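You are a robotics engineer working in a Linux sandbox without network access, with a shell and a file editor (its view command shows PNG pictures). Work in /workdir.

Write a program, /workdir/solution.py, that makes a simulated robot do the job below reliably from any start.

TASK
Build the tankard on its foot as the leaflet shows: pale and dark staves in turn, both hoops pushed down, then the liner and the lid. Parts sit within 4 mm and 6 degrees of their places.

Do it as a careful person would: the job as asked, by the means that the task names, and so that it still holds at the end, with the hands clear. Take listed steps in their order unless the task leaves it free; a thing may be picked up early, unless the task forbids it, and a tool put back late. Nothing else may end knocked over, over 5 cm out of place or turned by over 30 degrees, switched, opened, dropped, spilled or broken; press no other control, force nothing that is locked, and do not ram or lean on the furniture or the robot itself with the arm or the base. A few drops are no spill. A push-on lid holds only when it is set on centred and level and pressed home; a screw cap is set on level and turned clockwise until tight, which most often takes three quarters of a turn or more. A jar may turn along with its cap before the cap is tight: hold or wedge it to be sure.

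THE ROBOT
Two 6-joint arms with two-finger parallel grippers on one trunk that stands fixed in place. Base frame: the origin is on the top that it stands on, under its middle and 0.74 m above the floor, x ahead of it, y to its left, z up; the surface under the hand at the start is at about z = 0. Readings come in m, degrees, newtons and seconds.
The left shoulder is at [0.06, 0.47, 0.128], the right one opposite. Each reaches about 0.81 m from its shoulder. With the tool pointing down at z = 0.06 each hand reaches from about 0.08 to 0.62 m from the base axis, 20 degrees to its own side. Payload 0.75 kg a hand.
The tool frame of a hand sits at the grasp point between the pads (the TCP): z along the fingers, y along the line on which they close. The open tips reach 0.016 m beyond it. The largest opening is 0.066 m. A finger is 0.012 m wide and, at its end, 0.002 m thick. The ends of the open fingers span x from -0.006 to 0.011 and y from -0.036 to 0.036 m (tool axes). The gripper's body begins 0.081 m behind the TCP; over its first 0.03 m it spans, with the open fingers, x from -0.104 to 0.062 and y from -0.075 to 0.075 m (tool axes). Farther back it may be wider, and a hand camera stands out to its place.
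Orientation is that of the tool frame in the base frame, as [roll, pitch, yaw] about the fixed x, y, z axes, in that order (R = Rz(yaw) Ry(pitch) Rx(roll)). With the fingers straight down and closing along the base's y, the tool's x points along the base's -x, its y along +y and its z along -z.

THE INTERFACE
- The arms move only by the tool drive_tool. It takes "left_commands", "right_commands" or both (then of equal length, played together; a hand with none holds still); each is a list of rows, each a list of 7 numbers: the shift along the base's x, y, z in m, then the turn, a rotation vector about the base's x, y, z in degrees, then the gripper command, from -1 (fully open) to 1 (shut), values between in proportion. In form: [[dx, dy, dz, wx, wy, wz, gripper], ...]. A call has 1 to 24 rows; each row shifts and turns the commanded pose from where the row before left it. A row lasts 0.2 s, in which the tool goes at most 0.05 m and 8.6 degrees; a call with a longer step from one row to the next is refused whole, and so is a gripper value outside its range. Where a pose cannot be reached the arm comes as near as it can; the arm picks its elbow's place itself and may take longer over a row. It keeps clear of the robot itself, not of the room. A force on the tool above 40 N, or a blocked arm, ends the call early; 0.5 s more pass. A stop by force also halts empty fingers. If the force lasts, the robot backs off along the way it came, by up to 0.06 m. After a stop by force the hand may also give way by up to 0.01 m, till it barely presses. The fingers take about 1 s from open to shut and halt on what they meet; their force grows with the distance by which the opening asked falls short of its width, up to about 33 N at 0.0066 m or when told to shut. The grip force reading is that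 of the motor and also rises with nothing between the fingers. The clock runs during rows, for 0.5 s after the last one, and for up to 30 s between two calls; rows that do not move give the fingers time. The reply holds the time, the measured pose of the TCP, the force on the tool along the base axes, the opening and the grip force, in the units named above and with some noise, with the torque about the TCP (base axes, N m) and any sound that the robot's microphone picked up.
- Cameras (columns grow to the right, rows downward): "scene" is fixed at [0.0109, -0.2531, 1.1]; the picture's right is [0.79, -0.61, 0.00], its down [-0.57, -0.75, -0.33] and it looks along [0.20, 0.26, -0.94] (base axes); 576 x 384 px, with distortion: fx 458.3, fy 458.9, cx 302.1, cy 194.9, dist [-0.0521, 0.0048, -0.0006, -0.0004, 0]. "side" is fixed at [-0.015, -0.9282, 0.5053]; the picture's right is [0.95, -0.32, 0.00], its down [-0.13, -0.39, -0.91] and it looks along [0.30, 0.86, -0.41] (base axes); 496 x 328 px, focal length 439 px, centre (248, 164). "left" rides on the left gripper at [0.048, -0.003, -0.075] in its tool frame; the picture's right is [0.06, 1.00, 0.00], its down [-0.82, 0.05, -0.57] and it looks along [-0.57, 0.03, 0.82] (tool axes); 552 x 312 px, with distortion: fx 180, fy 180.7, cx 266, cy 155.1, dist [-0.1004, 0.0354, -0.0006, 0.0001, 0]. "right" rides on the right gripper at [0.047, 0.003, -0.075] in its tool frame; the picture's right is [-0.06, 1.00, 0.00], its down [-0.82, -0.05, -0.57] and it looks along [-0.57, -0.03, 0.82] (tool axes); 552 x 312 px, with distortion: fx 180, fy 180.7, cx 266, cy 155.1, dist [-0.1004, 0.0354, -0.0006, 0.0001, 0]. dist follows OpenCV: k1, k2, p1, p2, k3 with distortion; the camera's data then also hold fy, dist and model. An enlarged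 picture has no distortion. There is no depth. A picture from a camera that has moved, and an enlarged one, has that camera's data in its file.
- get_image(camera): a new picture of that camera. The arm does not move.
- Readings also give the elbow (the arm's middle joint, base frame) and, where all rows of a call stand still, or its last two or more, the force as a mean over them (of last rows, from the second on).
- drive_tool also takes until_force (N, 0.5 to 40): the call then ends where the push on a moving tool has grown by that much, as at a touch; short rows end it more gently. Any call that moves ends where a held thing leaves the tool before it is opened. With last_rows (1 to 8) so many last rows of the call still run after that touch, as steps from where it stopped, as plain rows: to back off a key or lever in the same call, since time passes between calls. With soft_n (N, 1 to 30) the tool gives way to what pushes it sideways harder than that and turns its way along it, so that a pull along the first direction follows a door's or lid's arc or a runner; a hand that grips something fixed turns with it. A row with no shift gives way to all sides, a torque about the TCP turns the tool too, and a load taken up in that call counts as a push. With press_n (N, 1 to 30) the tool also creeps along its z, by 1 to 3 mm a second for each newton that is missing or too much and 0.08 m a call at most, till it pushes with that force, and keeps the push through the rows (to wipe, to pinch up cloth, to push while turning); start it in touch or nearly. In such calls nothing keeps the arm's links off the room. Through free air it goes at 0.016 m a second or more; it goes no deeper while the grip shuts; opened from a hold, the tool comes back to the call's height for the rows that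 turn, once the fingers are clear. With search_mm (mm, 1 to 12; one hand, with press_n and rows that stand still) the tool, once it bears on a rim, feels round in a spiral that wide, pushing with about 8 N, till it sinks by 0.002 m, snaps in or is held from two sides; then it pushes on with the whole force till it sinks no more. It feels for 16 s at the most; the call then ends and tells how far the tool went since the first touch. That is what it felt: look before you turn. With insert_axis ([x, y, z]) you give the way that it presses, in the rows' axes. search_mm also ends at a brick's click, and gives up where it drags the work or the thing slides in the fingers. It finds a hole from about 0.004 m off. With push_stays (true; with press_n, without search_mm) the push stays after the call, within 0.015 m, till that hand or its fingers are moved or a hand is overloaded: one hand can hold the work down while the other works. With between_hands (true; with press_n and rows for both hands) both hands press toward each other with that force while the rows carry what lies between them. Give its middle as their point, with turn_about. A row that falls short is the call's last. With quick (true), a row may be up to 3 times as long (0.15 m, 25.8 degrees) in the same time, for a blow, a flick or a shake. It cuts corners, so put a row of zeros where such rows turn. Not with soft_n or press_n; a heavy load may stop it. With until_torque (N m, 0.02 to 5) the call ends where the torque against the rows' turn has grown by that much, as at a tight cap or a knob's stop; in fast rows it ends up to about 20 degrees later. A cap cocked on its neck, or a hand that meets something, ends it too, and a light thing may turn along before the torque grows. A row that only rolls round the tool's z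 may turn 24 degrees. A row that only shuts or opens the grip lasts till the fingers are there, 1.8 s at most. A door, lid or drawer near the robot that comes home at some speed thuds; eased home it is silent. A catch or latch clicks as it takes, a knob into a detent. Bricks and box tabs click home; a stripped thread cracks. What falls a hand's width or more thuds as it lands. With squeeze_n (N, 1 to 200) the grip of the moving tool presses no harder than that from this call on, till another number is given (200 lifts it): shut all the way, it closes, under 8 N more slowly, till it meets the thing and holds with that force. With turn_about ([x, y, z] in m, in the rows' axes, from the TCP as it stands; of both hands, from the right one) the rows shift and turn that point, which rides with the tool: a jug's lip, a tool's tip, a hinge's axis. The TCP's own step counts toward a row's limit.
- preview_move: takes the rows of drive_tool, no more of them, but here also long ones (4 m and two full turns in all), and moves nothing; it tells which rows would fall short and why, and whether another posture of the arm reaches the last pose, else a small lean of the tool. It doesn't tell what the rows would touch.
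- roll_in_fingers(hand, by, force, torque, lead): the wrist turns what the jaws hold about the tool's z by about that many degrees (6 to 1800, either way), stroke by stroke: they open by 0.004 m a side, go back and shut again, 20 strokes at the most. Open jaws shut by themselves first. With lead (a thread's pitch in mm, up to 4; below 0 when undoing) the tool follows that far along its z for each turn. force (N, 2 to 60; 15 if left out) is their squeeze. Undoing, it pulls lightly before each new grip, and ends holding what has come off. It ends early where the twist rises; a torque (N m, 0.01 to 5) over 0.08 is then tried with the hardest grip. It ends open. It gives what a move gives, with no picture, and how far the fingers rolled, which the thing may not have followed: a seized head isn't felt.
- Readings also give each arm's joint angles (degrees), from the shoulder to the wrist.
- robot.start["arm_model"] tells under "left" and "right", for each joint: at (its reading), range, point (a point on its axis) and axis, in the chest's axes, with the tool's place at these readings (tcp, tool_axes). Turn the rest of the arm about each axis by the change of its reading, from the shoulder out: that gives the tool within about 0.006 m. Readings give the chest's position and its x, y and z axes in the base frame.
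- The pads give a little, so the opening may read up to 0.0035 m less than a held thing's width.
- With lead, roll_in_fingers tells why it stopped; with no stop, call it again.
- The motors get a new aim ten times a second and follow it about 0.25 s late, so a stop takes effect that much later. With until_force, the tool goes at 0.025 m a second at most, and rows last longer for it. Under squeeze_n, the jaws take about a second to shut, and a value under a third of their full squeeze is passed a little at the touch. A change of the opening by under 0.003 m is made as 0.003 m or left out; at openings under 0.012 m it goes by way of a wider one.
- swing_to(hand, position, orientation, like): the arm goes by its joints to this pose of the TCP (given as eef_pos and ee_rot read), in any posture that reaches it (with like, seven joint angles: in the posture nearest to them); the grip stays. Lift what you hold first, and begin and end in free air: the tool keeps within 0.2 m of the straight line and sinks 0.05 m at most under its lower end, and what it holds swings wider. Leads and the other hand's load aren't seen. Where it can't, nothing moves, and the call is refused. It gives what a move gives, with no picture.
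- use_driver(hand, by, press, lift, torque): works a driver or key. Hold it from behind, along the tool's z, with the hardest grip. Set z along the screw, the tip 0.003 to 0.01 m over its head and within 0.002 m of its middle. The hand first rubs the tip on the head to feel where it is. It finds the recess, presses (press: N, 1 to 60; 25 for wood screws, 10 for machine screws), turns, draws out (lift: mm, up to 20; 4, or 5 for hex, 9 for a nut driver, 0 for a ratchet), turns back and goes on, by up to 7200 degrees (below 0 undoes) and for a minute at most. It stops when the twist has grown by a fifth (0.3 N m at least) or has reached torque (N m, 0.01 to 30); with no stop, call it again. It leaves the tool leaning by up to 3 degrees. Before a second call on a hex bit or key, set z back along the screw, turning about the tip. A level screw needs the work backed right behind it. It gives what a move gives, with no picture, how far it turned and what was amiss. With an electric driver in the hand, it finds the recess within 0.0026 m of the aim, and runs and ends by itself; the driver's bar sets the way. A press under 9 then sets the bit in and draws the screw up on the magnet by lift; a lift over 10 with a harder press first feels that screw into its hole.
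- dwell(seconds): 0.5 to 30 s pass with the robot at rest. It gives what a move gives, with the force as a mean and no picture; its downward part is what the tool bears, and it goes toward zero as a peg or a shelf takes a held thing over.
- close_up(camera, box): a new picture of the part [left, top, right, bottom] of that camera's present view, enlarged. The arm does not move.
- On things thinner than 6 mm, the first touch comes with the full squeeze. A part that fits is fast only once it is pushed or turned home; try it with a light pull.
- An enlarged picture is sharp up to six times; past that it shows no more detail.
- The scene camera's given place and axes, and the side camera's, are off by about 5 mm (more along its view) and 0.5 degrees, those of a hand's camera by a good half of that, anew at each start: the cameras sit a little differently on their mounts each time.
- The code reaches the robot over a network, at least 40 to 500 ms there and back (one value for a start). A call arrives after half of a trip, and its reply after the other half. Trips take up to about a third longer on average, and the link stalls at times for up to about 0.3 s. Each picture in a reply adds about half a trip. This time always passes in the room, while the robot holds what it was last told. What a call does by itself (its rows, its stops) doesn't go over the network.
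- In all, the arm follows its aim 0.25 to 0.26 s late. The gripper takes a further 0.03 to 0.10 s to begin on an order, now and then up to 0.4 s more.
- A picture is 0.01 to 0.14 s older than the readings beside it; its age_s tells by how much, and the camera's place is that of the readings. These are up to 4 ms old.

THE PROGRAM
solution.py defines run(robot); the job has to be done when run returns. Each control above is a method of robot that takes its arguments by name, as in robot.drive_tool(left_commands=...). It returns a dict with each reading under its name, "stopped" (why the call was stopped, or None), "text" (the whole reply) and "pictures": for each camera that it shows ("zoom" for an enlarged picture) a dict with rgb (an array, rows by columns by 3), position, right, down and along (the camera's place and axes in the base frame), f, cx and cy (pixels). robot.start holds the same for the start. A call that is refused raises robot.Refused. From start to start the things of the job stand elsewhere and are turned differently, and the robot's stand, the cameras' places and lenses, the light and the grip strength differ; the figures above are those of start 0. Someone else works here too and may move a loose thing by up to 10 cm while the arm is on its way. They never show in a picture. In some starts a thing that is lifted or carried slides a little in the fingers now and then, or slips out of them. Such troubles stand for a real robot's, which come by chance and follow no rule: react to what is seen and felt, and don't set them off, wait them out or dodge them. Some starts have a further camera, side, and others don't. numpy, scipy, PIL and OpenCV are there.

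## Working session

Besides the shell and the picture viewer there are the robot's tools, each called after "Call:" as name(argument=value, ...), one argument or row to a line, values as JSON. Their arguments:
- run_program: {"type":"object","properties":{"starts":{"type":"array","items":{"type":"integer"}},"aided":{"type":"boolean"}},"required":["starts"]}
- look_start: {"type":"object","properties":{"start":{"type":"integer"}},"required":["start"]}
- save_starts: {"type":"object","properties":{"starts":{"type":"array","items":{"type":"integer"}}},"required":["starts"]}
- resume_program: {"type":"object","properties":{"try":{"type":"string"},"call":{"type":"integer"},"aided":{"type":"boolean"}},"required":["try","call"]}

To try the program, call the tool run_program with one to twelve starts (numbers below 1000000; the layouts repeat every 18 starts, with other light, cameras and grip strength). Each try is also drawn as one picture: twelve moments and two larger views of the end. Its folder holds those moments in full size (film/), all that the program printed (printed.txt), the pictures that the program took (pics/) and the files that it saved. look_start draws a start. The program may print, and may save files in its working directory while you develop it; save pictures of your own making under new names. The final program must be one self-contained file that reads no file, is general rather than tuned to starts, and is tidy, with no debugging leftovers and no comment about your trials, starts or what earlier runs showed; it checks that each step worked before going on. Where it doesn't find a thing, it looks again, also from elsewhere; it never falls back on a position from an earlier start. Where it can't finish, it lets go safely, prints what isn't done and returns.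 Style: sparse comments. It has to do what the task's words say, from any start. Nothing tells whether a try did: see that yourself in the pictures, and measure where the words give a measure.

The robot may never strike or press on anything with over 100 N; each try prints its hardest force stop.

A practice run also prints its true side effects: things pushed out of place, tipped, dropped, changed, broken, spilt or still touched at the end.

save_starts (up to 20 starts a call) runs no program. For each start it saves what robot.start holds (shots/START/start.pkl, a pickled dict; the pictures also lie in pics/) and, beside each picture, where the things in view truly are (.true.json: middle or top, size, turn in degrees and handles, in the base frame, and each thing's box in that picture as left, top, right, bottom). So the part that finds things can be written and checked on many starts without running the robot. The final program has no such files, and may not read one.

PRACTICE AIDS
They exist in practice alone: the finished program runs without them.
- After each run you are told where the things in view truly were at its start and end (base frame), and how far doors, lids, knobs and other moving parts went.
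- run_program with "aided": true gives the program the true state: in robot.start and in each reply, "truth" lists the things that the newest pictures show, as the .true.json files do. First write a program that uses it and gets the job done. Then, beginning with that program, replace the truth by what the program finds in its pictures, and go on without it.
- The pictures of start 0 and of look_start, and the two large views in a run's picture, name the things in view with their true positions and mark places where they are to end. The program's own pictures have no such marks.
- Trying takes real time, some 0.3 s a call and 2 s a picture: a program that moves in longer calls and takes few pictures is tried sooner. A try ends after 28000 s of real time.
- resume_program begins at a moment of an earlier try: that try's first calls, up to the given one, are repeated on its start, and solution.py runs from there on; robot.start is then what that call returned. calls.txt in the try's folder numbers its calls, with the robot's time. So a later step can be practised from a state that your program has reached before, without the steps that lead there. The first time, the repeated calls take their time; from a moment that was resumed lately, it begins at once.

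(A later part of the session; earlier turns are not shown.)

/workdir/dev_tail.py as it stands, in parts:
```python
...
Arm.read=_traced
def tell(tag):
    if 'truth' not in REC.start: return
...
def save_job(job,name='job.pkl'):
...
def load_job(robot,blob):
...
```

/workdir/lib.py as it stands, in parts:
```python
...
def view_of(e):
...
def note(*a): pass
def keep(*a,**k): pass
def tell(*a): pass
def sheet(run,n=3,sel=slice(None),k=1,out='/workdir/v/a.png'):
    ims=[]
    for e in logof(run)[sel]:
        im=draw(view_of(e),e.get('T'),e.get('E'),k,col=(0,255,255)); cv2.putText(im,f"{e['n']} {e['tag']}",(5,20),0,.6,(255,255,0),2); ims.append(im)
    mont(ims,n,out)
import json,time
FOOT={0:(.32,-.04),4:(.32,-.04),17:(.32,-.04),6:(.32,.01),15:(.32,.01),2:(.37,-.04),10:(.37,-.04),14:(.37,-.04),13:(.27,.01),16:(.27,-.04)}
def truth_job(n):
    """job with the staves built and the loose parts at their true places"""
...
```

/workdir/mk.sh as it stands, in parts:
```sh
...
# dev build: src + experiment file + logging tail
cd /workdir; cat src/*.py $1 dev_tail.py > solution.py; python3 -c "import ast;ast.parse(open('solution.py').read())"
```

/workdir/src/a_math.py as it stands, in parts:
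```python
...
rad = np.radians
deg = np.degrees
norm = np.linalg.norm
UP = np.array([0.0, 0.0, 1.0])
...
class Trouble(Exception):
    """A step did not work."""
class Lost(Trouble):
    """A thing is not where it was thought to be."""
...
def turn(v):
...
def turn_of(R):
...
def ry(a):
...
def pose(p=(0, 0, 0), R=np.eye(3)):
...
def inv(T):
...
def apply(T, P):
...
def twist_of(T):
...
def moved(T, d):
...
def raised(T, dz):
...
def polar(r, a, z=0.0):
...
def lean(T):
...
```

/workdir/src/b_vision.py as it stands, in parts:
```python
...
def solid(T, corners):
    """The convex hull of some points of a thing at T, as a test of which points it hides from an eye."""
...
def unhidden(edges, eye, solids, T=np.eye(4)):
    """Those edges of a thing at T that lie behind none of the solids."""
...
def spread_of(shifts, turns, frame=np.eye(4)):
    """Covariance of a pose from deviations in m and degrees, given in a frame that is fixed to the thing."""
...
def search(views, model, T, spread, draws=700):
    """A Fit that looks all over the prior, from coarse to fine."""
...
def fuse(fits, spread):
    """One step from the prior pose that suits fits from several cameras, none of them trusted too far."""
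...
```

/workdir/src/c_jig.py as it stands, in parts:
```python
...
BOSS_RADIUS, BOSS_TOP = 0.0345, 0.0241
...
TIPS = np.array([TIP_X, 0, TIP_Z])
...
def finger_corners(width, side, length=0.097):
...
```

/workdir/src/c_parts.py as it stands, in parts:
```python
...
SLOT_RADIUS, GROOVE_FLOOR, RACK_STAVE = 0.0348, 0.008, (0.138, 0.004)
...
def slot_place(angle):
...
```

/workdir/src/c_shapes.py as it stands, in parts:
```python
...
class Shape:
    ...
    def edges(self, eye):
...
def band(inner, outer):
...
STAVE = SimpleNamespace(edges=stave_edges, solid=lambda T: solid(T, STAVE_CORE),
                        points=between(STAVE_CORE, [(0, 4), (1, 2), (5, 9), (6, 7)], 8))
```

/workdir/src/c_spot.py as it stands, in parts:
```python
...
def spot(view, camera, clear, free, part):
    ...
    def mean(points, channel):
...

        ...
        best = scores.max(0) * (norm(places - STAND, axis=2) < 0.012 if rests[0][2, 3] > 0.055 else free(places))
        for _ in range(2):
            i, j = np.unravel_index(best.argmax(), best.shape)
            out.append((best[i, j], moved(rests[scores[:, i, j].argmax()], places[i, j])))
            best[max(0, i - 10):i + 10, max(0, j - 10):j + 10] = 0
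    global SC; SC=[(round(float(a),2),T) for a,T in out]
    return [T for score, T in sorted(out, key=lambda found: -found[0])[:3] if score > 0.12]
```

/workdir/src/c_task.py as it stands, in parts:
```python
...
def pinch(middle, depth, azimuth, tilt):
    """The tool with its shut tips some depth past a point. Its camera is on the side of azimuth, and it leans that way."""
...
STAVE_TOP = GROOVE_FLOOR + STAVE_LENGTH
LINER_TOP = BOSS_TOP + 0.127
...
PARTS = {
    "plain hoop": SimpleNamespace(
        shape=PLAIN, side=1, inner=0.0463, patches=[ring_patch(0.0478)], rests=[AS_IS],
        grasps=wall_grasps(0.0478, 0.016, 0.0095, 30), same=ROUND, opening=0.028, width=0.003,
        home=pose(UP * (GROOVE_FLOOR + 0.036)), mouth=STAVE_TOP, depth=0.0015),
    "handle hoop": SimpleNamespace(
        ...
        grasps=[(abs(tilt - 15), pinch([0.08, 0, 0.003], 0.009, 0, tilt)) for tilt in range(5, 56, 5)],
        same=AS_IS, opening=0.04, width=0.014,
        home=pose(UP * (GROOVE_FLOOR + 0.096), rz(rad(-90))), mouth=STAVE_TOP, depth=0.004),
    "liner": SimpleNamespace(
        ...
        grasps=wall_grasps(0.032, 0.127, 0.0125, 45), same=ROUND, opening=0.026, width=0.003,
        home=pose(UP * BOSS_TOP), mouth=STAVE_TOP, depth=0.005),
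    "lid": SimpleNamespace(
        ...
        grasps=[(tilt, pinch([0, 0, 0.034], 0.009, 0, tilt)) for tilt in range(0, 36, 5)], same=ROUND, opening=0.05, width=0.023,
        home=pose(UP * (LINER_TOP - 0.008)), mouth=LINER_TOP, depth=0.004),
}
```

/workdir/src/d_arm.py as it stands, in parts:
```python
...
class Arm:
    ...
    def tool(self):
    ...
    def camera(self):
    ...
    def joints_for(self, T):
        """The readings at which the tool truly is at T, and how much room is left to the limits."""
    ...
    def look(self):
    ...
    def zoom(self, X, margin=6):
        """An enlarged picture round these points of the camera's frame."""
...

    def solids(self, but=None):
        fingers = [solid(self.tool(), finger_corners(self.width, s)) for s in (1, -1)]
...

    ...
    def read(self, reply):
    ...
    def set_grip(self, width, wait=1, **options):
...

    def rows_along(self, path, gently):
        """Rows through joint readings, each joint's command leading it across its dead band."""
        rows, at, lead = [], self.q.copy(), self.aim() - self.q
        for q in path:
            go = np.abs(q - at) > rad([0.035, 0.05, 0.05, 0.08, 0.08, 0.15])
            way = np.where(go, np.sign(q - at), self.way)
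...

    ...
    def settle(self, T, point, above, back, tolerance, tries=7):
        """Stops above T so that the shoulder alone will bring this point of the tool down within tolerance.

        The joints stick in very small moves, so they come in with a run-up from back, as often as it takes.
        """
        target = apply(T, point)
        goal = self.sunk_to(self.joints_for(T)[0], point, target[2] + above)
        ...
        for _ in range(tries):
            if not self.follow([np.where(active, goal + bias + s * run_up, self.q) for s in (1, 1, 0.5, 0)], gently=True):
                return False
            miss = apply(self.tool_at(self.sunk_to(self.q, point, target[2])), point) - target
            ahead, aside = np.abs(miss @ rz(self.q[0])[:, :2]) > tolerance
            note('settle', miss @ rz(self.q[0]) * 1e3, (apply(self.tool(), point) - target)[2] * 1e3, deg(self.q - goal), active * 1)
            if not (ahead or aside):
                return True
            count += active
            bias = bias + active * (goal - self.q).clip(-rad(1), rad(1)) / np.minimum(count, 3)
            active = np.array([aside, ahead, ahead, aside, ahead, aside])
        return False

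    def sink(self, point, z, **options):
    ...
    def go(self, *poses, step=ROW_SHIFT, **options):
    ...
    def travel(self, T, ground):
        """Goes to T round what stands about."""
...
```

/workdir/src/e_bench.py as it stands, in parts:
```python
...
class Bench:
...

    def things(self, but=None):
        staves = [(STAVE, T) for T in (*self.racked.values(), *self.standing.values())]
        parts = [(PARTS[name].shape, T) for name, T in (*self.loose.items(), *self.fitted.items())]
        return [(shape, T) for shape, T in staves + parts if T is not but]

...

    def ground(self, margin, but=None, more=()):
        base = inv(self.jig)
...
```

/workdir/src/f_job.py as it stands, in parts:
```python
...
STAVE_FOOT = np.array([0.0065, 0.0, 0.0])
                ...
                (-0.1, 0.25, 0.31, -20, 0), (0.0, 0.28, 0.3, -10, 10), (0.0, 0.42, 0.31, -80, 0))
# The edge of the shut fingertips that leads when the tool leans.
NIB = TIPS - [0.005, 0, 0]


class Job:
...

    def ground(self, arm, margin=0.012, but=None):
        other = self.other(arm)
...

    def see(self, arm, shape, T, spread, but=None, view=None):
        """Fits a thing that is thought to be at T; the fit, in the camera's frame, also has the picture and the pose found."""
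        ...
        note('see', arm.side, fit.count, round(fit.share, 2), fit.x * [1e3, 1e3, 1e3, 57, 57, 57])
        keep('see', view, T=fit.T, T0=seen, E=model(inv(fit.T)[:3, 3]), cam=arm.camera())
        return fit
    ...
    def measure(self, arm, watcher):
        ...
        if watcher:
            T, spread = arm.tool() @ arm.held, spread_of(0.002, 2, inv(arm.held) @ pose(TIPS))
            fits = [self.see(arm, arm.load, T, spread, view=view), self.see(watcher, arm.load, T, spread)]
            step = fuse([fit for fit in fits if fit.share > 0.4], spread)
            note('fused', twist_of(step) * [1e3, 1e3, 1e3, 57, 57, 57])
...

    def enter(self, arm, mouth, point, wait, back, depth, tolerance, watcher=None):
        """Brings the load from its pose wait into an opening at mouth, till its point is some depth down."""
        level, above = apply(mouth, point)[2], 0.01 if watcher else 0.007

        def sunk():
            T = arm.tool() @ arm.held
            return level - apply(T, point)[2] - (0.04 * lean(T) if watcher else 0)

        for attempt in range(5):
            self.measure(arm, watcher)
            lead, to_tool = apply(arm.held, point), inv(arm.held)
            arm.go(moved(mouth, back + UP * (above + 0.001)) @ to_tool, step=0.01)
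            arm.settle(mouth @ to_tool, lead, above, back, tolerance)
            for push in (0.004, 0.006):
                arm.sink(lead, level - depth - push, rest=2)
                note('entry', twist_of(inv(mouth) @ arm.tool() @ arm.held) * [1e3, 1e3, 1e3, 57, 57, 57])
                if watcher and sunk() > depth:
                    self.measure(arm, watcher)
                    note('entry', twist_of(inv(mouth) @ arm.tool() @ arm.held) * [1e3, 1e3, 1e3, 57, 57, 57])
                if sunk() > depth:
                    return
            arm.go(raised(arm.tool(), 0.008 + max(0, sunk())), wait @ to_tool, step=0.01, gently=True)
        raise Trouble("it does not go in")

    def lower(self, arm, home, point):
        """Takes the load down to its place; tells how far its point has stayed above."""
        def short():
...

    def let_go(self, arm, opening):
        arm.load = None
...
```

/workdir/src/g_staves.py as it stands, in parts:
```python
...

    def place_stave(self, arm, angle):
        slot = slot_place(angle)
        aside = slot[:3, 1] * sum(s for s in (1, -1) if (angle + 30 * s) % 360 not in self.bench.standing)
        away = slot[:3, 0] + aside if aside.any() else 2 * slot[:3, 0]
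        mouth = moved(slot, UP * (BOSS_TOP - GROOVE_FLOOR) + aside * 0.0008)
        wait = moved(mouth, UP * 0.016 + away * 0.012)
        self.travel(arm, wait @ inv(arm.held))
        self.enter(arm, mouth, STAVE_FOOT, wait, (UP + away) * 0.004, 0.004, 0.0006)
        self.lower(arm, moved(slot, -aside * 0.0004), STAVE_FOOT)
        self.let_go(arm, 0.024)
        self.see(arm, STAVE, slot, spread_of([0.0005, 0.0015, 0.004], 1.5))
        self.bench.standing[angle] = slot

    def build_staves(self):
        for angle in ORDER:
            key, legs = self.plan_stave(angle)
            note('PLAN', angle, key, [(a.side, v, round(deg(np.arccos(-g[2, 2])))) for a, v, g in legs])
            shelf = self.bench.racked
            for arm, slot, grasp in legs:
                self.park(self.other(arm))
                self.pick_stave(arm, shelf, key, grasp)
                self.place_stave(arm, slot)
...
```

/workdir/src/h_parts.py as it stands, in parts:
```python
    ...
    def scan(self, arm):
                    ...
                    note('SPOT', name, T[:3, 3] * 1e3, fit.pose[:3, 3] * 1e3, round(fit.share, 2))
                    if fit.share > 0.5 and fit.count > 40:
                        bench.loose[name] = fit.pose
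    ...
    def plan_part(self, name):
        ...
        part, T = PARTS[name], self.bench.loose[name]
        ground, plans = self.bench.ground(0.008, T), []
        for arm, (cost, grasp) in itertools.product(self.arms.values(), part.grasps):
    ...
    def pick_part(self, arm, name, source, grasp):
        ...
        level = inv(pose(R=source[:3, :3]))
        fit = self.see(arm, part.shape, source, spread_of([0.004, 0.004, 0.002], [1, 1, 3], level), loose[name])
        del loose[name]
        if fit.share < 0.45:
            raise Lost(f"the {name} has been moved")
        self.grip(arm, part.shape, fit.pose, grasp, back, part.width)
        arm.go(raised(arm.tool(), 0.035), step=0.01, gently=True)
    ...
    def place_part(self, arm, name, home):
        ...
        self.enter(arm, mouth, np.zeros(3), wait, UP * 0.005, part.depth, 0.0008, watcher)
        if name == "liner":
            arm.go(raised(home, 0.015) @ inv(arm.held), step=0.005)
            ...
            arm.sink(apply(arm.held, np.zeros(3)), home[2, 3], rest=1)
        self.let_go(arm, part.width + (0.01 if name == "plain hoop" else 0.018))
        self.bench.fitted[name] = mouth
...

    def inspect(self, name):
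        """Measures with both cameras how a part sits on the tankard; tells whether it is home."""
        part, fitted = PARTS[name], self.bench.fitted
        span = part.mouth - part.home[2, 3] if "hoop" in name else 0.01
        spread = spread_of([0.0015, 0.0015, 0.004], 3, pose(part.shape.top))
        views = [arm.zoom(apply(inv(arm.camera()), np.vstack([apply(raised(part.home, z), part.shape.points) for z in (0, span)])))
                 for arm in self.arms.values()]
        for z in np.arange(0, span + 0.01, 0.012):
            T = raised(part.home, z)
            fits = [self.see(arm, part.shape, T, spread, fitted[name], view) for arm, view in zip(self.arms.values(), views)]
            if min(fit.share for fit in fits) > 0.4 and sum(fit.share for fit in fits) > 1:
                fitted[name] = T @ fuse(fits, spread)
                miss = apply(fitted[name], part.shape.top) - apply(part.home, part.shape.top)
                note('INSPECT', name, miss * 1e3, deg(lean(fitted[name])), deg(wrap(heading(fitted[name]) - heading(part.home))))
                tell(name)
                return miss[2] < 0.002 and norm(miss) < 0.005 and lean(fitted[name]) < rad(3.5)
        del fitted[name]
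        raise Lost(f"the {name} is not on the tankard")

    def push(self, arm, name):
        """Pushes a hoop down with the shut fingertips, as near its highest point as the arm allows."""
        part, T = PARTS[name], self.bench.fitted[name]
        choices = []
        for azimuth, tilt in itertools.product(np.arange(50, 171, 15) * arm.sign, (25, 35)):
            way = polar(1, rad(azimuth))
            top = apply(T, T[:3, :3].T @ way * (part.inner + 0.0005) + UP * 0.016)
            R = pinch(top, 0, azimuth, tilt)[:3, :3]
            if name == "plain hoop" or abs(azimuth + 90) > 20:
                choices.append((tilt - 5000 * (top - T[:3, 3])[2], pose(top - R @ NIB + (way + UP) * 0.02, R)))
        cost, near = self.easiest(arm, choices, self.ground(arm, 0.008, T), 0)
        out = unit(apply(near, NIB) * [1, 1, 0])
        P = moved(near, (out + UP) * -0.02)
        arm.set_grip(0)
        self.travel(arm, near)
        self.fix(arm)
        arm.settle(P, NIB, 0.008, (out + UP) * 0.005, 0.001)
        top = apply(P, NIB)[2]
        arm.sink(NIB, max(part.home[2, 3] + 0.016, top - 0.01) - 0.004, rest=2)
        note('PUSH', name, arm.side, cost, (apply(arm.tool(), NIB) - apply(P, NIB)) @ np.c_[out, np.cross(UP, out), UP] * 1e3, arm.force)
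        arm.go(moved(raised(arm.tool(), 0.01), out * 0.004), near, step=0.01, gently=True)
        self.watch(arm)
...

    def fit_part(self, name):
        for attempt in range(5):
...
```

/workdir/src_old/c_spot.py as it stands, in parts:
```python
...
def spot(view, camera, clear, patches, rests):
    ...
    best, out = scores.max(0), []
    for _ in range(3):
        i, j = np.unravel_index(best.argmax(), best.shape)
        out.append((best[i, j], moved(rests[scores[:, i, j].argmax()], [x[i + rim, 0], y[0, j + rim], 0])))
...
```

```bash
cd /workdir; python3 - <<'E'
p='src/c_spot.py'; s=open(p).read()
s=s.replace("    global SC; SC=[(round(float(a),2),T) for a,T in out]\n","")
s=s.replace("        for _ in range(2):\n            i, j","        for _ in range(3):\n            i, j").replace("[:3] if score","[:4] if score")
open(p,'w').write(s)

p='src/d_arm.py'; s=open(p).read()
s=s.replace('''        The joints stick in very small moves, so they come in with a run-up from back, as often as it takes.
''','''        The joints stick in very small moves, so they come in with a run-up from back, as often as it takes.
        Tells by how much the point will miss.
''')
s=s.replace('''for s in (1, 1, 0.5, 0)], gently=True):
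                return False
''','''for s in (1, 1, 0.5, 0)], gently=True):
                return np.inf
''')
s=s.replace('''            if not (ahead or aside):
                return True
''','''            if not (ahead or aside):
                break
''')
s=s.replace('''            active = np.array([aside, ahead, ahead, aside, ahead, aside])
        return False
''','''            active = np.array([aside, ahead, ahead, aside, ahead, aside])
        return norm(miss)
''')
s=s.replace('''    def rows_along(self, path, gently):
        """Rows through joint readings, each joint's command leading it across its dead band."""''','''    def rows_along(self, path, gently):
        """Rows through joint readings, each joint's command leading it across its dead band.

        Going gently, the shoulder is given a row of its own to turn about, so that the tool does not dip.
        """''')
open(p,'w').write(s)

p='src/e_bench.py'; s=open(p).read()
s=s.replace("def things(self, but=None):","def things(self, but=()):").replace("if T is not but]","if all(T is not other for other in but)]")
s=s.replace("def solids(self, but=None):","def solids(self, but=()):").replace("def ground(self, margin, but=None, more=()):","def ground(self, margin, but=(), more=()):")
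open(p,'w').write(s)

p='src/f_job.py'; s=open(p).read()
s=s.replace('''# The edge of the shut fingertips that leads when the tool leans.
NIB = TIPS - [0.005, 0, 0]
''','''PUSH_OPENING = 0.05
''')
s=s.replace("def ground(self, arm, margin=0.012, but=None):","def ground(self, arm, margin=0.012, but=()):")
s=s.replace("def see(self, arm, shape, T, spread, but=None, view=None):","def see(self, arm, shape, T, spread, but=(), view=None):")
s=s.replace("E=model(inv(fit.T)[:3, 3]), cam=arm.camera())","E=model(inv(fit.T)[:3, 3]), cam=arm.camera(), **context(self, arm, shape, spread, but))")
s=s.replace('''        if fit.share < 0.45:
            fit = self.see(arm, arm.load, T, spread_of([0.005, 0.002, 0.006], [3, 10, 4], tips), view=fit.view)
        if fit.share < 0.35:''','''        if fit.share < 0.62:
            wide = self.see(arm, arm.load, T, spread_of([0.005, 0.002, 0.006], [4, 10, 4], tips))
            fit = wide if wide.share > fit.share + 0.05 else fit
        if fit.share < 0.4:''')
s=s.replace("spread_of(0.002, 2, inv(arm.held) @ pose(TIPS))","spread_of(0.003, 2, inv(arm.held) @ pose(TIPS))")
s=s.replace("if fit.share > 0.4], spread)","if fit.share > 0.55], spread)")
a=s.index('    def enter('); b=s.index('    def let_go(')
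s=s[:a]+'''    def enter(self, arm, mouth, point, wait, back, depth, tolerance, watcher=None):
        """Brings the load from its pose wait into an opening at mouth, till its point is some depth down."""
        level, above = apply(mouth, point)[2], 0.01 if watcher else 0.008

        def inside():
            T = arm.tool() @ arm.held
            miss = apply(T, point) - apply(mouth, point)
            note('entry', miss * 1e3, deg(turn_of(T[:3, :3] @ mouth[:3, :3].T)))
            return -miss[2] - (0.04 * lean(T) if watcher else 0) > depth and norm(miss[:2]) < 0.005

        for attempt in range(6):
            self.measure(arm, watcher)
            lead, to_tool = apply(arm.held, point), inv(arm.held)
            arm.go(moved(mouth, back + UP * (above + 0.002)) @ to_tool, step=0.01, gently=True)
            if arm.settle(mouth @ to_tool, lead, above, back, tolerance) < 0.0025:
                for push in (0.004, 0.006):
                    arm.sink(lead, level - depth - push, rest=2)
                    if inside():
                        self.measure(arm, watcher)
                    if inside():
                        return
            lift = level + 0.014 - apply(arm.tool() @ arm.held, point)[2]
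            arm.go(raised(arm.tool(), max(lift, 0.008)), wait @ inv(arm.held), step=0.01, gently=True)
        raise Trouble("it does not go in")

'''+s[b:]
open(p,'w').write(s)

p='src/g_staves.py'; s=open(p).read()
a=s.index('    def place_stave('); b=s.index('    def build_staves(')
s=s[:a]+'''    def place_stave(self, arm, angle):
        """Comes in from outside and from the free side, where the wedge-shaped stave has room."""
        slot = slot_place(angle)
        free = [s for s in (1, -1) if (angle + 30 * s) % 360 not in self.bench.standing]
        aside = slot[:3, 1] * sum(free)
        away = slot[:3, 0] * (2, 1, 0.7)[len(free)] + aside
        mouth = moved(slot, UP * (BOSS_TOP - GROOVE_FLOOR) + aside * 0.0008)
        wait = moved(mouth, UP * 0.024 + away * 0.01)
        if arm.joints_for(wait @ inv(arm.held))[1] < 0:
            wait = raised(wait, -0.006)
        self.travel(arm, wait @ inv(arm.held))
        self.enter(arm, mouth, STAVE_FOOT, wait, (UP + away) * 0.004, 0.004, 0.0006)
        arm.go(moved(slot, -aside * 0.0004 - UP * 0.001) @ inv(arm.held), step=0.004, rest=2)
        note('seat', twist_of(inv(slot) @ arm.tool() @ arm.held) * [1e3, 1e3, 1e3, 57, 57, 57], arm.force)
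        if (arm.tool() @ arm.held)[2, 3] > GROOVE_FLOOR + 0.0015:
            arm.sink(apply(arm.held, STAVE_FOOT), GROOVE_FLOOR - 0.003, rest=2)
        self.let_go(arm, 0.024)
        self.see(arm, STAVE, slot, spread_of([0.0007, 0.0015, 0.004], 1.5))
        self.bench.standing[angle] = slot

'''+s[b:]
open(p,'w').write(s)

p='src/h_parts.py'; s=open(p).read()
s=s.replace("if fit.share > 0.5 and fit.count > 40:","if fit.share > 0.55 and fit.count > 40:")
s=s.replace("self.bench.ground(0.008, T), []","self.bench.ground(0.008, [T]), []")
s=s.replace("level), loose[name])","level), [loose[name]])").replace("if fit.share < 0.45:\n            raise Lost","if fit.share < 0.55:\n            raise Lost")
a=s.index('        if name == "liner":'); b=s.index('        self.let_go(arm, part.width +')
s=s[:a]+'''        if name in ("handle hoop", "liner"):
            arm.go(raised(home, 0.012) @ inv(arm.held), step=0.005)
            self.measure(arm, watcher)
            arm.settle(home @ inv(arm.held), apply(arm.held, part.shape.top), 0.007, UP * 0.005, 0.0007)
        if name != "plain hoop":
            top, level = apply(arm.held, part.shape.top), apply(home, part.shape.top)[2]
            arm.sink(top, level - part.press, rest=2)
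            note('seat', (apply(arm.tool(), top) - apply(home, part.shape.top)) * 1e3, deg(turn_of((arm.tool() @ arm.held @ inv(home))[:3, :3])), arm.force)
'''+s[b:]
a=s.index('    def inspect('); b=s.index('    def fit_part(')
s=s[:a]+'''    def inspect(self, name):
        """Measures with both cameras how a part sits on the tankard; tells whether it is home."""
        part, fitted = PARTS[name], self.bench.fitted
        span = part.mouth - part.home[2, 3] if "hoop" in name else 0.01
        spread = spread_of([0.002, 0.002, 0.004], 3, pose(part.shape.top))
        room = np.vstack([apply(raised(part.home, z), part.shape.points) for z in (0, span)])
        views = [(arm, arm.zoom(apply(inv(arm.camera()), room[room[:, 2] > (name == "liner") * 0.11]))) for arm in self.arms.values()]
        found = []
        for T in [raised(part.home, z) for z in np.arange(0, span + 0.01, 0.012)]:
            fits = [self.see(arm, part.shape, T, spread, [fitted[name]], view) for arm, view in views]
            found.append((np.mean([fit.share for fit in fits]), T @ fuse([fit for fit in fits if fit.share > 0.5], spread)))
            if found[-1][0] > 0.7:
                break
        share, fitted[name] = max(found, key=lambda pair: pair[0])
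        if share < 0.5:
            del fitted[name]
            raise Lost(f"the {name} is not on the tankard")
        miss = apply(fitted[name], part.shape.top) - apply(part.home, part.shape.top)
        note('INSPECT', name, share, miss * 1e3, deg(turn_of(fitted[name][:3, :3] @ part.home[:3, :3].T)))
        tell(name)
        return miss[2] < 0.002 and norm(miss) < 0.005 and lean(fitted[name]) < rad(3.2)

    def push(self, name):
        """Pushes a hoop down where it is highest, with one fingertip that is right under the wrist.

        The other finger hangs in the tankard.
        """
        part, T, plans = PARTS[name], self.bench.fitted[name], []
        for arm in self.arms.values():
            ground = self.bench.ground(0.008, [*self.bench.standing.values(), *self.bench.fitted.values()])
            for azimuth, side, tilt in itertools.product(np.arange(45, 181, 15) * arm.sign, (1, -1), (0, 10)):
                out, tip = polar(1, rad(azimuth)), TIPS + [0, side * (PUSH_OPENING / 2 + 0.001), 0]
                top = apply(T, T[:3, :3].T @ out * (part.inner + 0.0012) + part.shape.top)
                R = turn(np.cross(UP, out) * rad(7)) @ pinch(top, 0, azimuth + 90 * side, tilt)[:3, :3]
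                P = pose(top - R @ tip, R)
                over = moved(P, out * 0.005 + UP * (STAVE_TOP + 0.014 - top[2]))
                cost = 3 * tilt - 15000 * (top - T[:3, 3])[2] + self.strain(arm, [P, over], ground, PUSH_OPENING)
                if name == "plain hoop" or abs(azimuth + 90) > 20:
                    plans.append((cost, arm, P, over, tip, out))
        cost, arm, P, over, tip, out = min(plans, key=lambda plan: plan[0])
        if cost == np.inf:
            raise Trouble(f"the {name} is out of reach")
        arm.set_grip(PUSH_OPENING)
        self.travel(arm, over)
        self.fix(arm)
        arm.go(moved(P, out * 0.005 + UP * 0.013), step=0.008, gently=True)
        arm.settle(P, tip, 0.008, (out + UP) * 0.004, 0.0007)
        arm.sink(tip, max(part.home[2, 3] + 0.016, apply(P, tip)[2] - 0.012) - 0.008, rest=2)
        note('PUSH', name, arm.side, cost, deg(np.arctan2(out[1], out[0])), (apply(arm.tool(), tip) - apply(P, tip)) @ np.c_[out, np.cross(UP, out), UP] * 1e3, arm.force)
        keep('push', self.other(arm).zoom(apply(inv(self.other(arm).camera()) @ T, part.shape.points), 15))
        arm.go(moved(arm.tool(), out * 0.003 + UP * 0.01), over, step=0.008, gently=True)
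        self.watch(arm)

    def drive_home(self, name):
        self.inspect(name)
        for _ in range(5):
            self.push(name)
            if self.inspect(name):
                return
        raise Trouble(f"the {name} does not go down")

'''+s[b:]
open(p,'w').write(s)

p='src/c_task.py'; s=open(p).read()
s=s.replace("mouth=STAVE_TOP, depth=0.004),","mouth=STAVE_TOP, depth=0.004, press=0.0),").replace("mouth=STAVE_TOP, depth=0.005),","mouth=STAVE_TOP, depth=0.005, press=0.004),").replace("mouth=LINER_TOP, depth=0.004),","mouth=LINER_TOP, depth=0.003, press=0.009),")
s=s.replace("opening=0.04, width=0.014","opening=0.04, width=0.0155")
open(p,'w').write(s)

p='dev_tail.py'; s=open(p).read()
s=s.replace("def tell(tag):",'''def shape_name(shape): return [k for k,v in globals().items() if v is shape][0]
def context(job,arm,shape,spread,but):
    return dict(shape=shape_name(shape),spread=spread,side=arm.sign,hands=[(a.tool(),a.width,a.load and a.load is not shape and shape_name(a.load),a.held) for a in job.arms.values()],things=[(shape_name(s),T) for s,T in job.bench.things(but)])
def tell(tag):''')
open(p,'w').write(s)
p='lib.py'; s=open(p).read()
s=s.replace("def tell(*a): pass",'''def tell(*a): pass
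def context(*a): return {}
def resee(e,spread=None,T0=None,shape=None):
    """repeat a logged see()"""
    G=globals(); shape=shape or G[e['shape']]; T0=e['T0'] if T0 is None else T0
    solids=[solid(T,finger_corners(w,s)) for T,w,_,_ in e['hands'] for s in (1,-1)]+[G[n].solid(T@h) for T,_,n,h in e['hands'] if n]+[G[n].solid(T) for n,T in e['things']]
    model=lambda eye: unhidden(shape.edges(eye),eye,solids,e['cam']@T0)
    f=search([view_of(e)],model,T0,e['spread'] if spread is None else spread); f.E=model(inv(f.T)[:3,3]); return f''')
open(p,'w').write(s)
E
cat > e10.py <<'E'

def main(robot):
    job=load_job(robot,BLOB)
    try:
        for name in PARTS:
            if name not in job.bench.fitted:
                job.fit_part(name); save_job(job,name.split()[0]+'.pkl')
        for arm in job.arms.values(): job.park(arm)
        tell('end'); print('done')
    except Trouble as e:
        note('TROUBLE',str(e)); print(e); tell('fail')
        for arm in job.arms.values(): keep('fail',arm.look(),cam=arm.camera())
E
cat > t19.py <<'E'
from lib import *
class Stop(Exception): pass
for n in (0,1,2,6,13,16):
    job=truth_job(n)
    for name in ('plain hoop','handle hoop'):
        job.bench.loose.pop(name); job.bench.fitted[name]=pose(R=np.eye(3))@PARTS[name].home@pose(R=ry(rad(4*(name!='plain hoop'))))
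        def stop(*a,**k):
            f=sys._getframe(1).f_locals; print(n,name,f['arm'].side,round(f['cost']),round(deg(np.arctan2(f['out'][1],f['out'][0]))),round(deg(np.arccos(-f['P'][2,2]))),end=' | '); raise Stop
        for a in job.arms.values(): a.set_grip=stop
        try: job.push(name)
        except Stop: pass
    print()
E
python3 t19.py; ./mkr.sh e10.py runs/020_start10/job.pkl
```

```text
0 plain hoop right -243 -45 7 | 0 handle hoop right -242 -45 7 | 
1 plain hoop left -241 165 7 | 1 handle hoop left -240 165 7 | 
2 plain hoop right -242 -60 7 | 2 handle hoop right -241 -60 7 | 
6 plain hoop left -243 45 7 | 6 handle hoop left -242 45 7 | 
13 plain hoop left -242 45 7 | 13 handle hoop left -242 45 7 | 
16 plain hoop right -242 -45 7 | 16 handle hoop right -242 -45 7 | 
call 306
```

```bash
cd /workdir && ls && wc -l src/*
```

```text
ba.pkl
ba.py
ba2.pkl
ba2.py
cal0.py
dev_tail.py
e1.py
e10.py
e11.py
e2.py
e3.py
e4.py
e5.py
e6.py
e7.py
e8.py
e9.py
exp_head.py
fing.py
fr.py
fr2.py
hh.pkl
hh2.pkl
kin.py
lib.py
logpics.py
mk.sh
mkr.sh
mont.py
pics
runs
sfit.py
shape.py
shots
solution.py
src
src_old
start0
t1.py
t10.py
t11.py
t12.py
t13.py
t14.py
t15.py
t16.py
t17.py
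t18.py
t19.py
t2.py
t3.py
t4.py
t5.py
t6.py
t7.py
t8.py
t9.py
v
vis.py
  108 src/a_math.py
  208 src/b_vision.py
   96 src/c_jig.py
   54 src/c_parts.py
   86 src/c_shapes.py
   68 src/c_spot.py
   47 src/c_task.py
  352 src/d_arm.py
   86 src/e_bench.py
  182 src/f_job.py
   70 src/g_staves.py
  165 src/h_parts.py
 1522 total
```

```bash
cd /workdir && cat src/a_math.py src/b_vision.py
```

```text
"""Builds the stave tankard on its foot with two arms.

All planning is done in the frame of the jig (origin on the bench under the
middle of the foot). The hand cameras measure where each hand truly is by
fitting the jig's edges, and a filter turns that into a calibration of the arm.
"""
import itertools
from types import SimpleNamespace

import cv2
import numpy as np
from scipy.ndimage import gaussian_filter1d
from scipy.spatial import ConvexHull
from scipy.spatial.transform import Rotation

rad = np.radians
deg = np.degrees
norm = np.linalg.norm
UP = np.array([0.0, 0.0, 1.0])
DOWN = np.diag([-1.0, 1.0, -1.0])


class Trouble(Exception):
    """A step did not work."""


class Lost(Trouble):
    """A thing is not where it was thought to be."""


# ---------------------------------------------------------------- geometry

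def turn(v):
    return cv2.Rodrigues(np.asarray(v, float))[0]


def turn_of(R):
    v = 0.5 * np.array([R[2, 1] - R[1, 2], R[0, 2] - R[2, 0], R[1, 0] - R[0, 1]])
    s, c = norm(v), 0.5 * (np.trace(R) - 1)
    if c < -0.9:
        return Rotation.from_matrix(R).as_rotvec()
    return v * (np.arctan2(s, c) / s if s > 1e-9 else 1.0)


def rx(a):
    c, s = np.cos(a), np.sin(a)
    return np.array([[1, 0, 0], [0, c, -s], [0, s, c]])


def ry(a):
    c, s = np.cos(a), np.sin(a)
    return np.array([[c, 0, s], [0, 1, 0], [-s, 0, c]])


def rz(a):
    c, s = np.cos(a), np.sin(a)
    return np.array([[c, -s, 0], [s, c, 0], [0, 0, 1]])


def pose(p=(0, 0, 0), R=np.eye(3)):
    T = np.eye(4)
    T[:3, :3], T[:3, 3] = R, p
    return T


def inv(T):
    return pose(-T[:3, :3].T @ T[:3, 3], T[:3, :3].T)


def apply(T, P):
    return np.asarray(P, float) @ T[:3, :3].T + T[:3, 3]


def twist(x):
    return pose(x[:3], turn(x[3:]))


def twist_of(T):
    return np.r_[T[:3, 3], turn_of(T[:3, :3])]


def moved(T, d):
    return pose(T[:3, 3] + d, T[:3, :3])


def raised(T, dz):
    return moved(T, UP * dz)


def unit(v):
    v = np.asarray(v, float)
    return v / (norm(v, axis=-1, keepdims=True) + 1e-12)


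def wrap(a):
    return (a + np.pi) % (2 * np.pi) - np.pi


def polar(r, a, z=0.0):
    return np.array([r * np.cos(a), r * np.sin(a), z])


def lean(T):
    return np.arccos(np.clip(T[2, 2], -1, 1))


def heading(T):
    return np.arctan2(T[1, 0], T[0, 0])


# ------------------------------------------------------------------ vision

class View:
    """One picture with its lens. Points are given in the camera's frame."""

    def __init__(self, picture):
        self.rgb = np.asarray(picture["rgb"]).astype(np.float32)
        self.f = np.array([picture["f"], picture.get("fy", picture["f"])], float)
        self.c = np.array([picture["cx"], picture["cy"]], float) - 0.5
        self.dist = np.asarray(picture.get("dist", np.zeros(5)), float)
        self.size = np.array(self.rgb.shape[1::-1])
        u, _, v = np.linalg.svd(np.array([picture[k] for k in ("right", "down", "along")]).T)
        self.told = pose(picture["position"], u @ v)

    def pixels(self, X):
        xy = X[..., :2] / np.maximum(X[..., 2:], 1e-3)
        if self.dist.any():
            xy = np.clip(xy, -3, 3)
            x, y = xy[..., 0], xy[..., 1]
            k1, k2, p1, p2 = self.dist[:4]
            r = x * x + y * y
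            k = 1 + k1 * r + k2 * r * r
            xy = np.stack([x * k + 2 * p1 * x * y + p2 * (r + 2 * x * x),
                           y * k + p1 * (r + 2 * y * y) + 2 * p2 * x * y], -1)
        return xy * self.f + self.c

    def shows(self, X, border=3):
        uv = self.pixels(X)
        return (X[..., 2] > 0.02) & np.all((uv > border) & (uv < self.size - 1 - border), -1)

    def colours(self, uv, image=None):
        uv = np.clip(uv, -5, 5000).astype(np.float32)
        flat = uv.reshape(-1, uv.shape[-2], 2)
        out = cv2.remap(self.rgb if image is None else image, flat[..., 0], flat[..., 1],
                        cv2.INTER_LINEAR, borderMode=cv2.BORDER_REPLICATE)
        return out.reshape(uv.shape[:-1] + out.shape[2:])


def greenness(rgb):
    return (rgb[..., 1] - rgb[..., 0]) / (rgb[..., 1] + rgb[..., 0] + 20)


# What changes across an edge, from its inner side to its outer side.
ANY, GREEN_INSIDE, GREEN_OUTSIDE, DARK_INSIDE, DARK_OUTSIDE = range(5)
CONTRAST = np.array([[0, 0, 0], [1, -1, 0], [-1, 1, 0], [1, 0, 0], [-1, 0, 0]], np.float32)


def line(a, b, n, kind=ANY):
    """Edge samples, as rows of point, direction and kind; the inside lies to the left."""
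    a, b = np.asarray(a, float), np.asarray(b, float)
    s = (np.arange(n)[:, None] + 0.5) / n
    return np.c_[a + s * (b - a), np.tile(unit(b - a), (n, 1)), np.full(n, kind)]


def circle(r, z, n, kind=ANY):
    a = np.arange(n) * 2 * np.pi / n
    c, s = np.cos(a), np.sin(a)
    return np.c_[r * c, r * s, np.full(n, z), -s, c, np.zeros(n), np.full(n, kind)]


def placed(T, edges):
    return np.c_[apply(T, edges[:, :3]), edges[:, 3:6] @ T[:3, :3].T, edges[:, 6]]


def solid(T, corners):
    """The convex hull of some points of a thing at T, as a test of which points it hides from an eye."""
    planes = np.unique(ConvexHull(corners).equations.round(7), axis=0) @ inv(T)

    def hides(P, eye):
        rate = (P - eye) @ planes[:, :3].T
        t = -(planes[:, :3] @ eye + planes[:, 3]) / np.where(np.abs(rate) < 1e-9, 1e-9, rate)
        return np.where(rate < 0, t, 0).max(1).clip(0) < np.where(rate < 0, 1, t).min(1).clip(None, 1)
    return hides


def unhidden(edges, eye, solids, T=np.eye(4)):
    """Those edges of a thing at T that lie behind none of the solids."""
    for hides in solids:
        edges = edges[~hides(apply(T, edges[:, :3]), apply(T, eye))]
    return edges


def find_edges(view, T, edges, reach):
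    """Looks across each model edge for the nearest strong one in the picture."""
    X = apply(T, edges[:, :3])
    uv = view.pixels(X)
    along = unit(view.pixels(X + 1e-4 * edges[:, 3:6] @ T[:3, :3].T) - uv)
    across = np.c_[-along[:, 1], along[:, 0]]
    s = np.arange(-reach - 3, reach + 3.01, 0.5)
    spots = uv[:, None] + s[:, None] * across[:, None]
    strip = sum(view.colours(spots + o * along[:, None]) for o in (-1, 0, 1)) / 3
    slope = 2 * gaussian_filter1d(strip, 1.5, axis=1, order=1)
    kind = edges[:, 6].astype(int)
    power = np.where((kind == ANY)[:, None], norm(slope, axis=2) / 1.5, (slope * CONTRAST[kind][:, None]).sum(2))
    peak = np.zeros_like(power)
    peak[:, 6:-6] = power[:, 6:-6] * (power[:, 6:-6] >= np.maximum(power[:, 5:-7], power[:, 7:-5]))
    green = greenness(strip) > 0.025
    peak *= np.where((kind == GREEN_INSIDE)[:, None], np.roll(green, 5, 1), True)
    peak *= np.where((kind == GREEN_OUTSIDE)[:, None], np.roll(green, -5, 1), True)
    k = (np.sqrt(np.maximum(peak, 0)) * np.exp(-0.5 * (s / reach) ** 2)).argmax(1).clip(1, len(s) - 2)
    i = np.arange(len(k))
    a, b, c = power[i, k - 1], power[i, k], power[i, k + 1]
    offset = s[k] + 0.25 * np.clip((a - c) / np.minimum(a - 2 * b + c, -1e-6), -1, 1)
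    return uv + offset[:, None] * across, across, peak[i, k] > 3.0


class Fit:
    """Pose T of a thing in the camera's frame, fitted to its edges.

    model(eye) gives the edges that can be seen from eye. spread is the prior's
    covariance in the thing's own frame.
    """

    def __init__(self, views, model, T, spread, reaches, start=None):
        prior = np.linalg.inv(spread)
        x = np.zeros(6) if start is None else twist_of(inv(T) @ start)
        self.T, self.cov = T @ twist(x), np.linalg.inv(prior)
        self.count, self.share, self.info, self.x = 0, 0.0, np.zeros((6, 6)), x
        for reach in reaches:
            edges = model(inv(self.T)[:3, 3])
            found, total = [], 0
            for view in views:
                seen = edges[view.shows(apply(self.T, edges[:, :3]))]
                if len(seen):
                    uv, across, ok = find_edges(view, self.T, seen, reach)
                    found.append((view, seen[ok, :3], uv[ok], across[ok]))
                    total += len(seen)
            if not sum(len(f[1]) for f in found):
                self.count, self.share = 0, 0.0
                return

            def misses(y):
                M = T @ twist(y)
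                return np.concatenate([((v.pixels(apply(M, P)) - uv) * n).sum(1) for v, P, uv, n in found])

            for scale in np.maximum(0.35, reach * np.array([0.4, 0.25, 0.15, 0.12])):
                r = misses(x)
                J = np.stack([(misses(x + d) - r) / 1e-5 for d in np.eye(6) * 1e-5], 1)
                w = 1 / (1 + (r / scale / 2) ** 2) ** 2 / (1.5 * scale) ** 2
                self.info = J.T @ (J * w[:, None])
                x = x - np.linalg.solve(self.info + prior, J.T @ (w * r) + prior @ x)
            self.T, self.cov = T @ twist(x), np.linalg.inv(self.info + prior)
            self.count = int((np.abs(misses(x)) < 0.8).sum())
            self.share = self.count / total
        self.x = x


def spread_of(shifts, turns, frame=np.eye(4)):
    """Covariance of a pose from deviations in m and degrees, given in a frame that is fixed to the thing."""
    A = np.kron(np.eye(2), frame[:3, :3])
    A[:3, 3:] = np.cross(frame[:3, 3], frame[:3, :3].T).T
    return A @ np.diag(np.r_[np.broadcast_to(shifts, 3), rad(np.broadcast_to(turns, 3))] ** 2) @ A.T


def twists(X):
    M = np.tile(np.eye(4), (len(X), 1, 1))
    M[:, :3, :3], M[:, :3, 3] = Rotation.from_rotvec(X[:, 3:]).as_matrix(), X[:, :3]
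    return M


def contrast(views, edges, poses, gap):
    """For each pose, how strongly the pictures change across the edges."""
    total = 0
    for view in views:
        turned = poses[:, :3, :3].transpose(0, 2, 1)
        X = edges[:, :3] @ turned + poses[:, None, :3, 3]
        uv = view.pixels(X)
        across = unit(view.pixels(X + 1e-4 * edges[:, 3:6] @ turned) - uv)[..., ::-1] * [-gap, gap]
        step = view.colours(uv + across) - view.colours(uv - across)
        kind = edges[:, 6].astype(int)
        power = np.where(kind == ANY, norm(step, axis=2) / 1.5, (step * CONTRAST[kind]).sum(2))
        total = total + (np.tanh(power / 35) * view.shows(X)).mean(1)
    return total


def search(views, model, T, spread, draws=700):
    """A Fit that looks all over the prior, from coarse to fine."""
    rng, prior = np.random.default_rng(0), np.linalg.inv(spread)
    edges, fits = model(inv(T)[:3, 3])[::2], [Fit(views, model, T, spread, (6, 4, 2.5, 2))]
    if len(edges) < 8:
        return fits[0]
    uv = [views[0].pixels(apply(T @ M, edges[:, :3])) for M in twists(rng.multivariate_normal(np.zeros(6), spread, 40))]
    blur = np.median(norm(uv - np.mean(uv, 0), axis=2))
    reaches = [r for r in (20, 13, 8) if r < 1.2 * blur] + [5, 3, 2]
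    fits.append(Fit(views, model, T, spread, reaches))
    for _ in range(3):
        X = np.zeros((1, 6))
        for k in range(4):
            X = X[rng.integers(len(X), size=draws)] + 0.45 ** k * rng.multivariate_normal(np.zeros(6), spread, draws)
            X = X[np.argsort(-contrast(views, edges, T @ twists(X), max(2, 0.4 * blur * 0.55 ** k)))[:25]]
            fits.append(Fit(views, model, T, spread, reaches[min(k, len(reaches) - 3):], T @ twist(X[0])))
        best = max(fits, key=lambda f: f.count - 0.5 * f.x @ prior @ f.x)
        if not 0.2 < best.share < 0.72:
            break
    return best


def fuse(fits, spread):
    """One step from the prior pose that suits fits from several cameras, none of them trusted too far."""
    prior = np.linalg.inv(spread)
    info, pull = prior, np.zeros(6)
    for fit in fits:
        depth = np.r_[0.012 * inv(fit.T)[:3, 3], 0, 0, 0]
        soften = np.linalg.inv(9 * np.eye(6) + fit.info @ (spread_of(0.0005, 0.5) + np.outer(depth, depth)))
        info, pull = info + soften @ fit.info, pull + soften @ (fit.info + prior) @ fit.x
    return twist(np.linalg.solve(info, pull))
```

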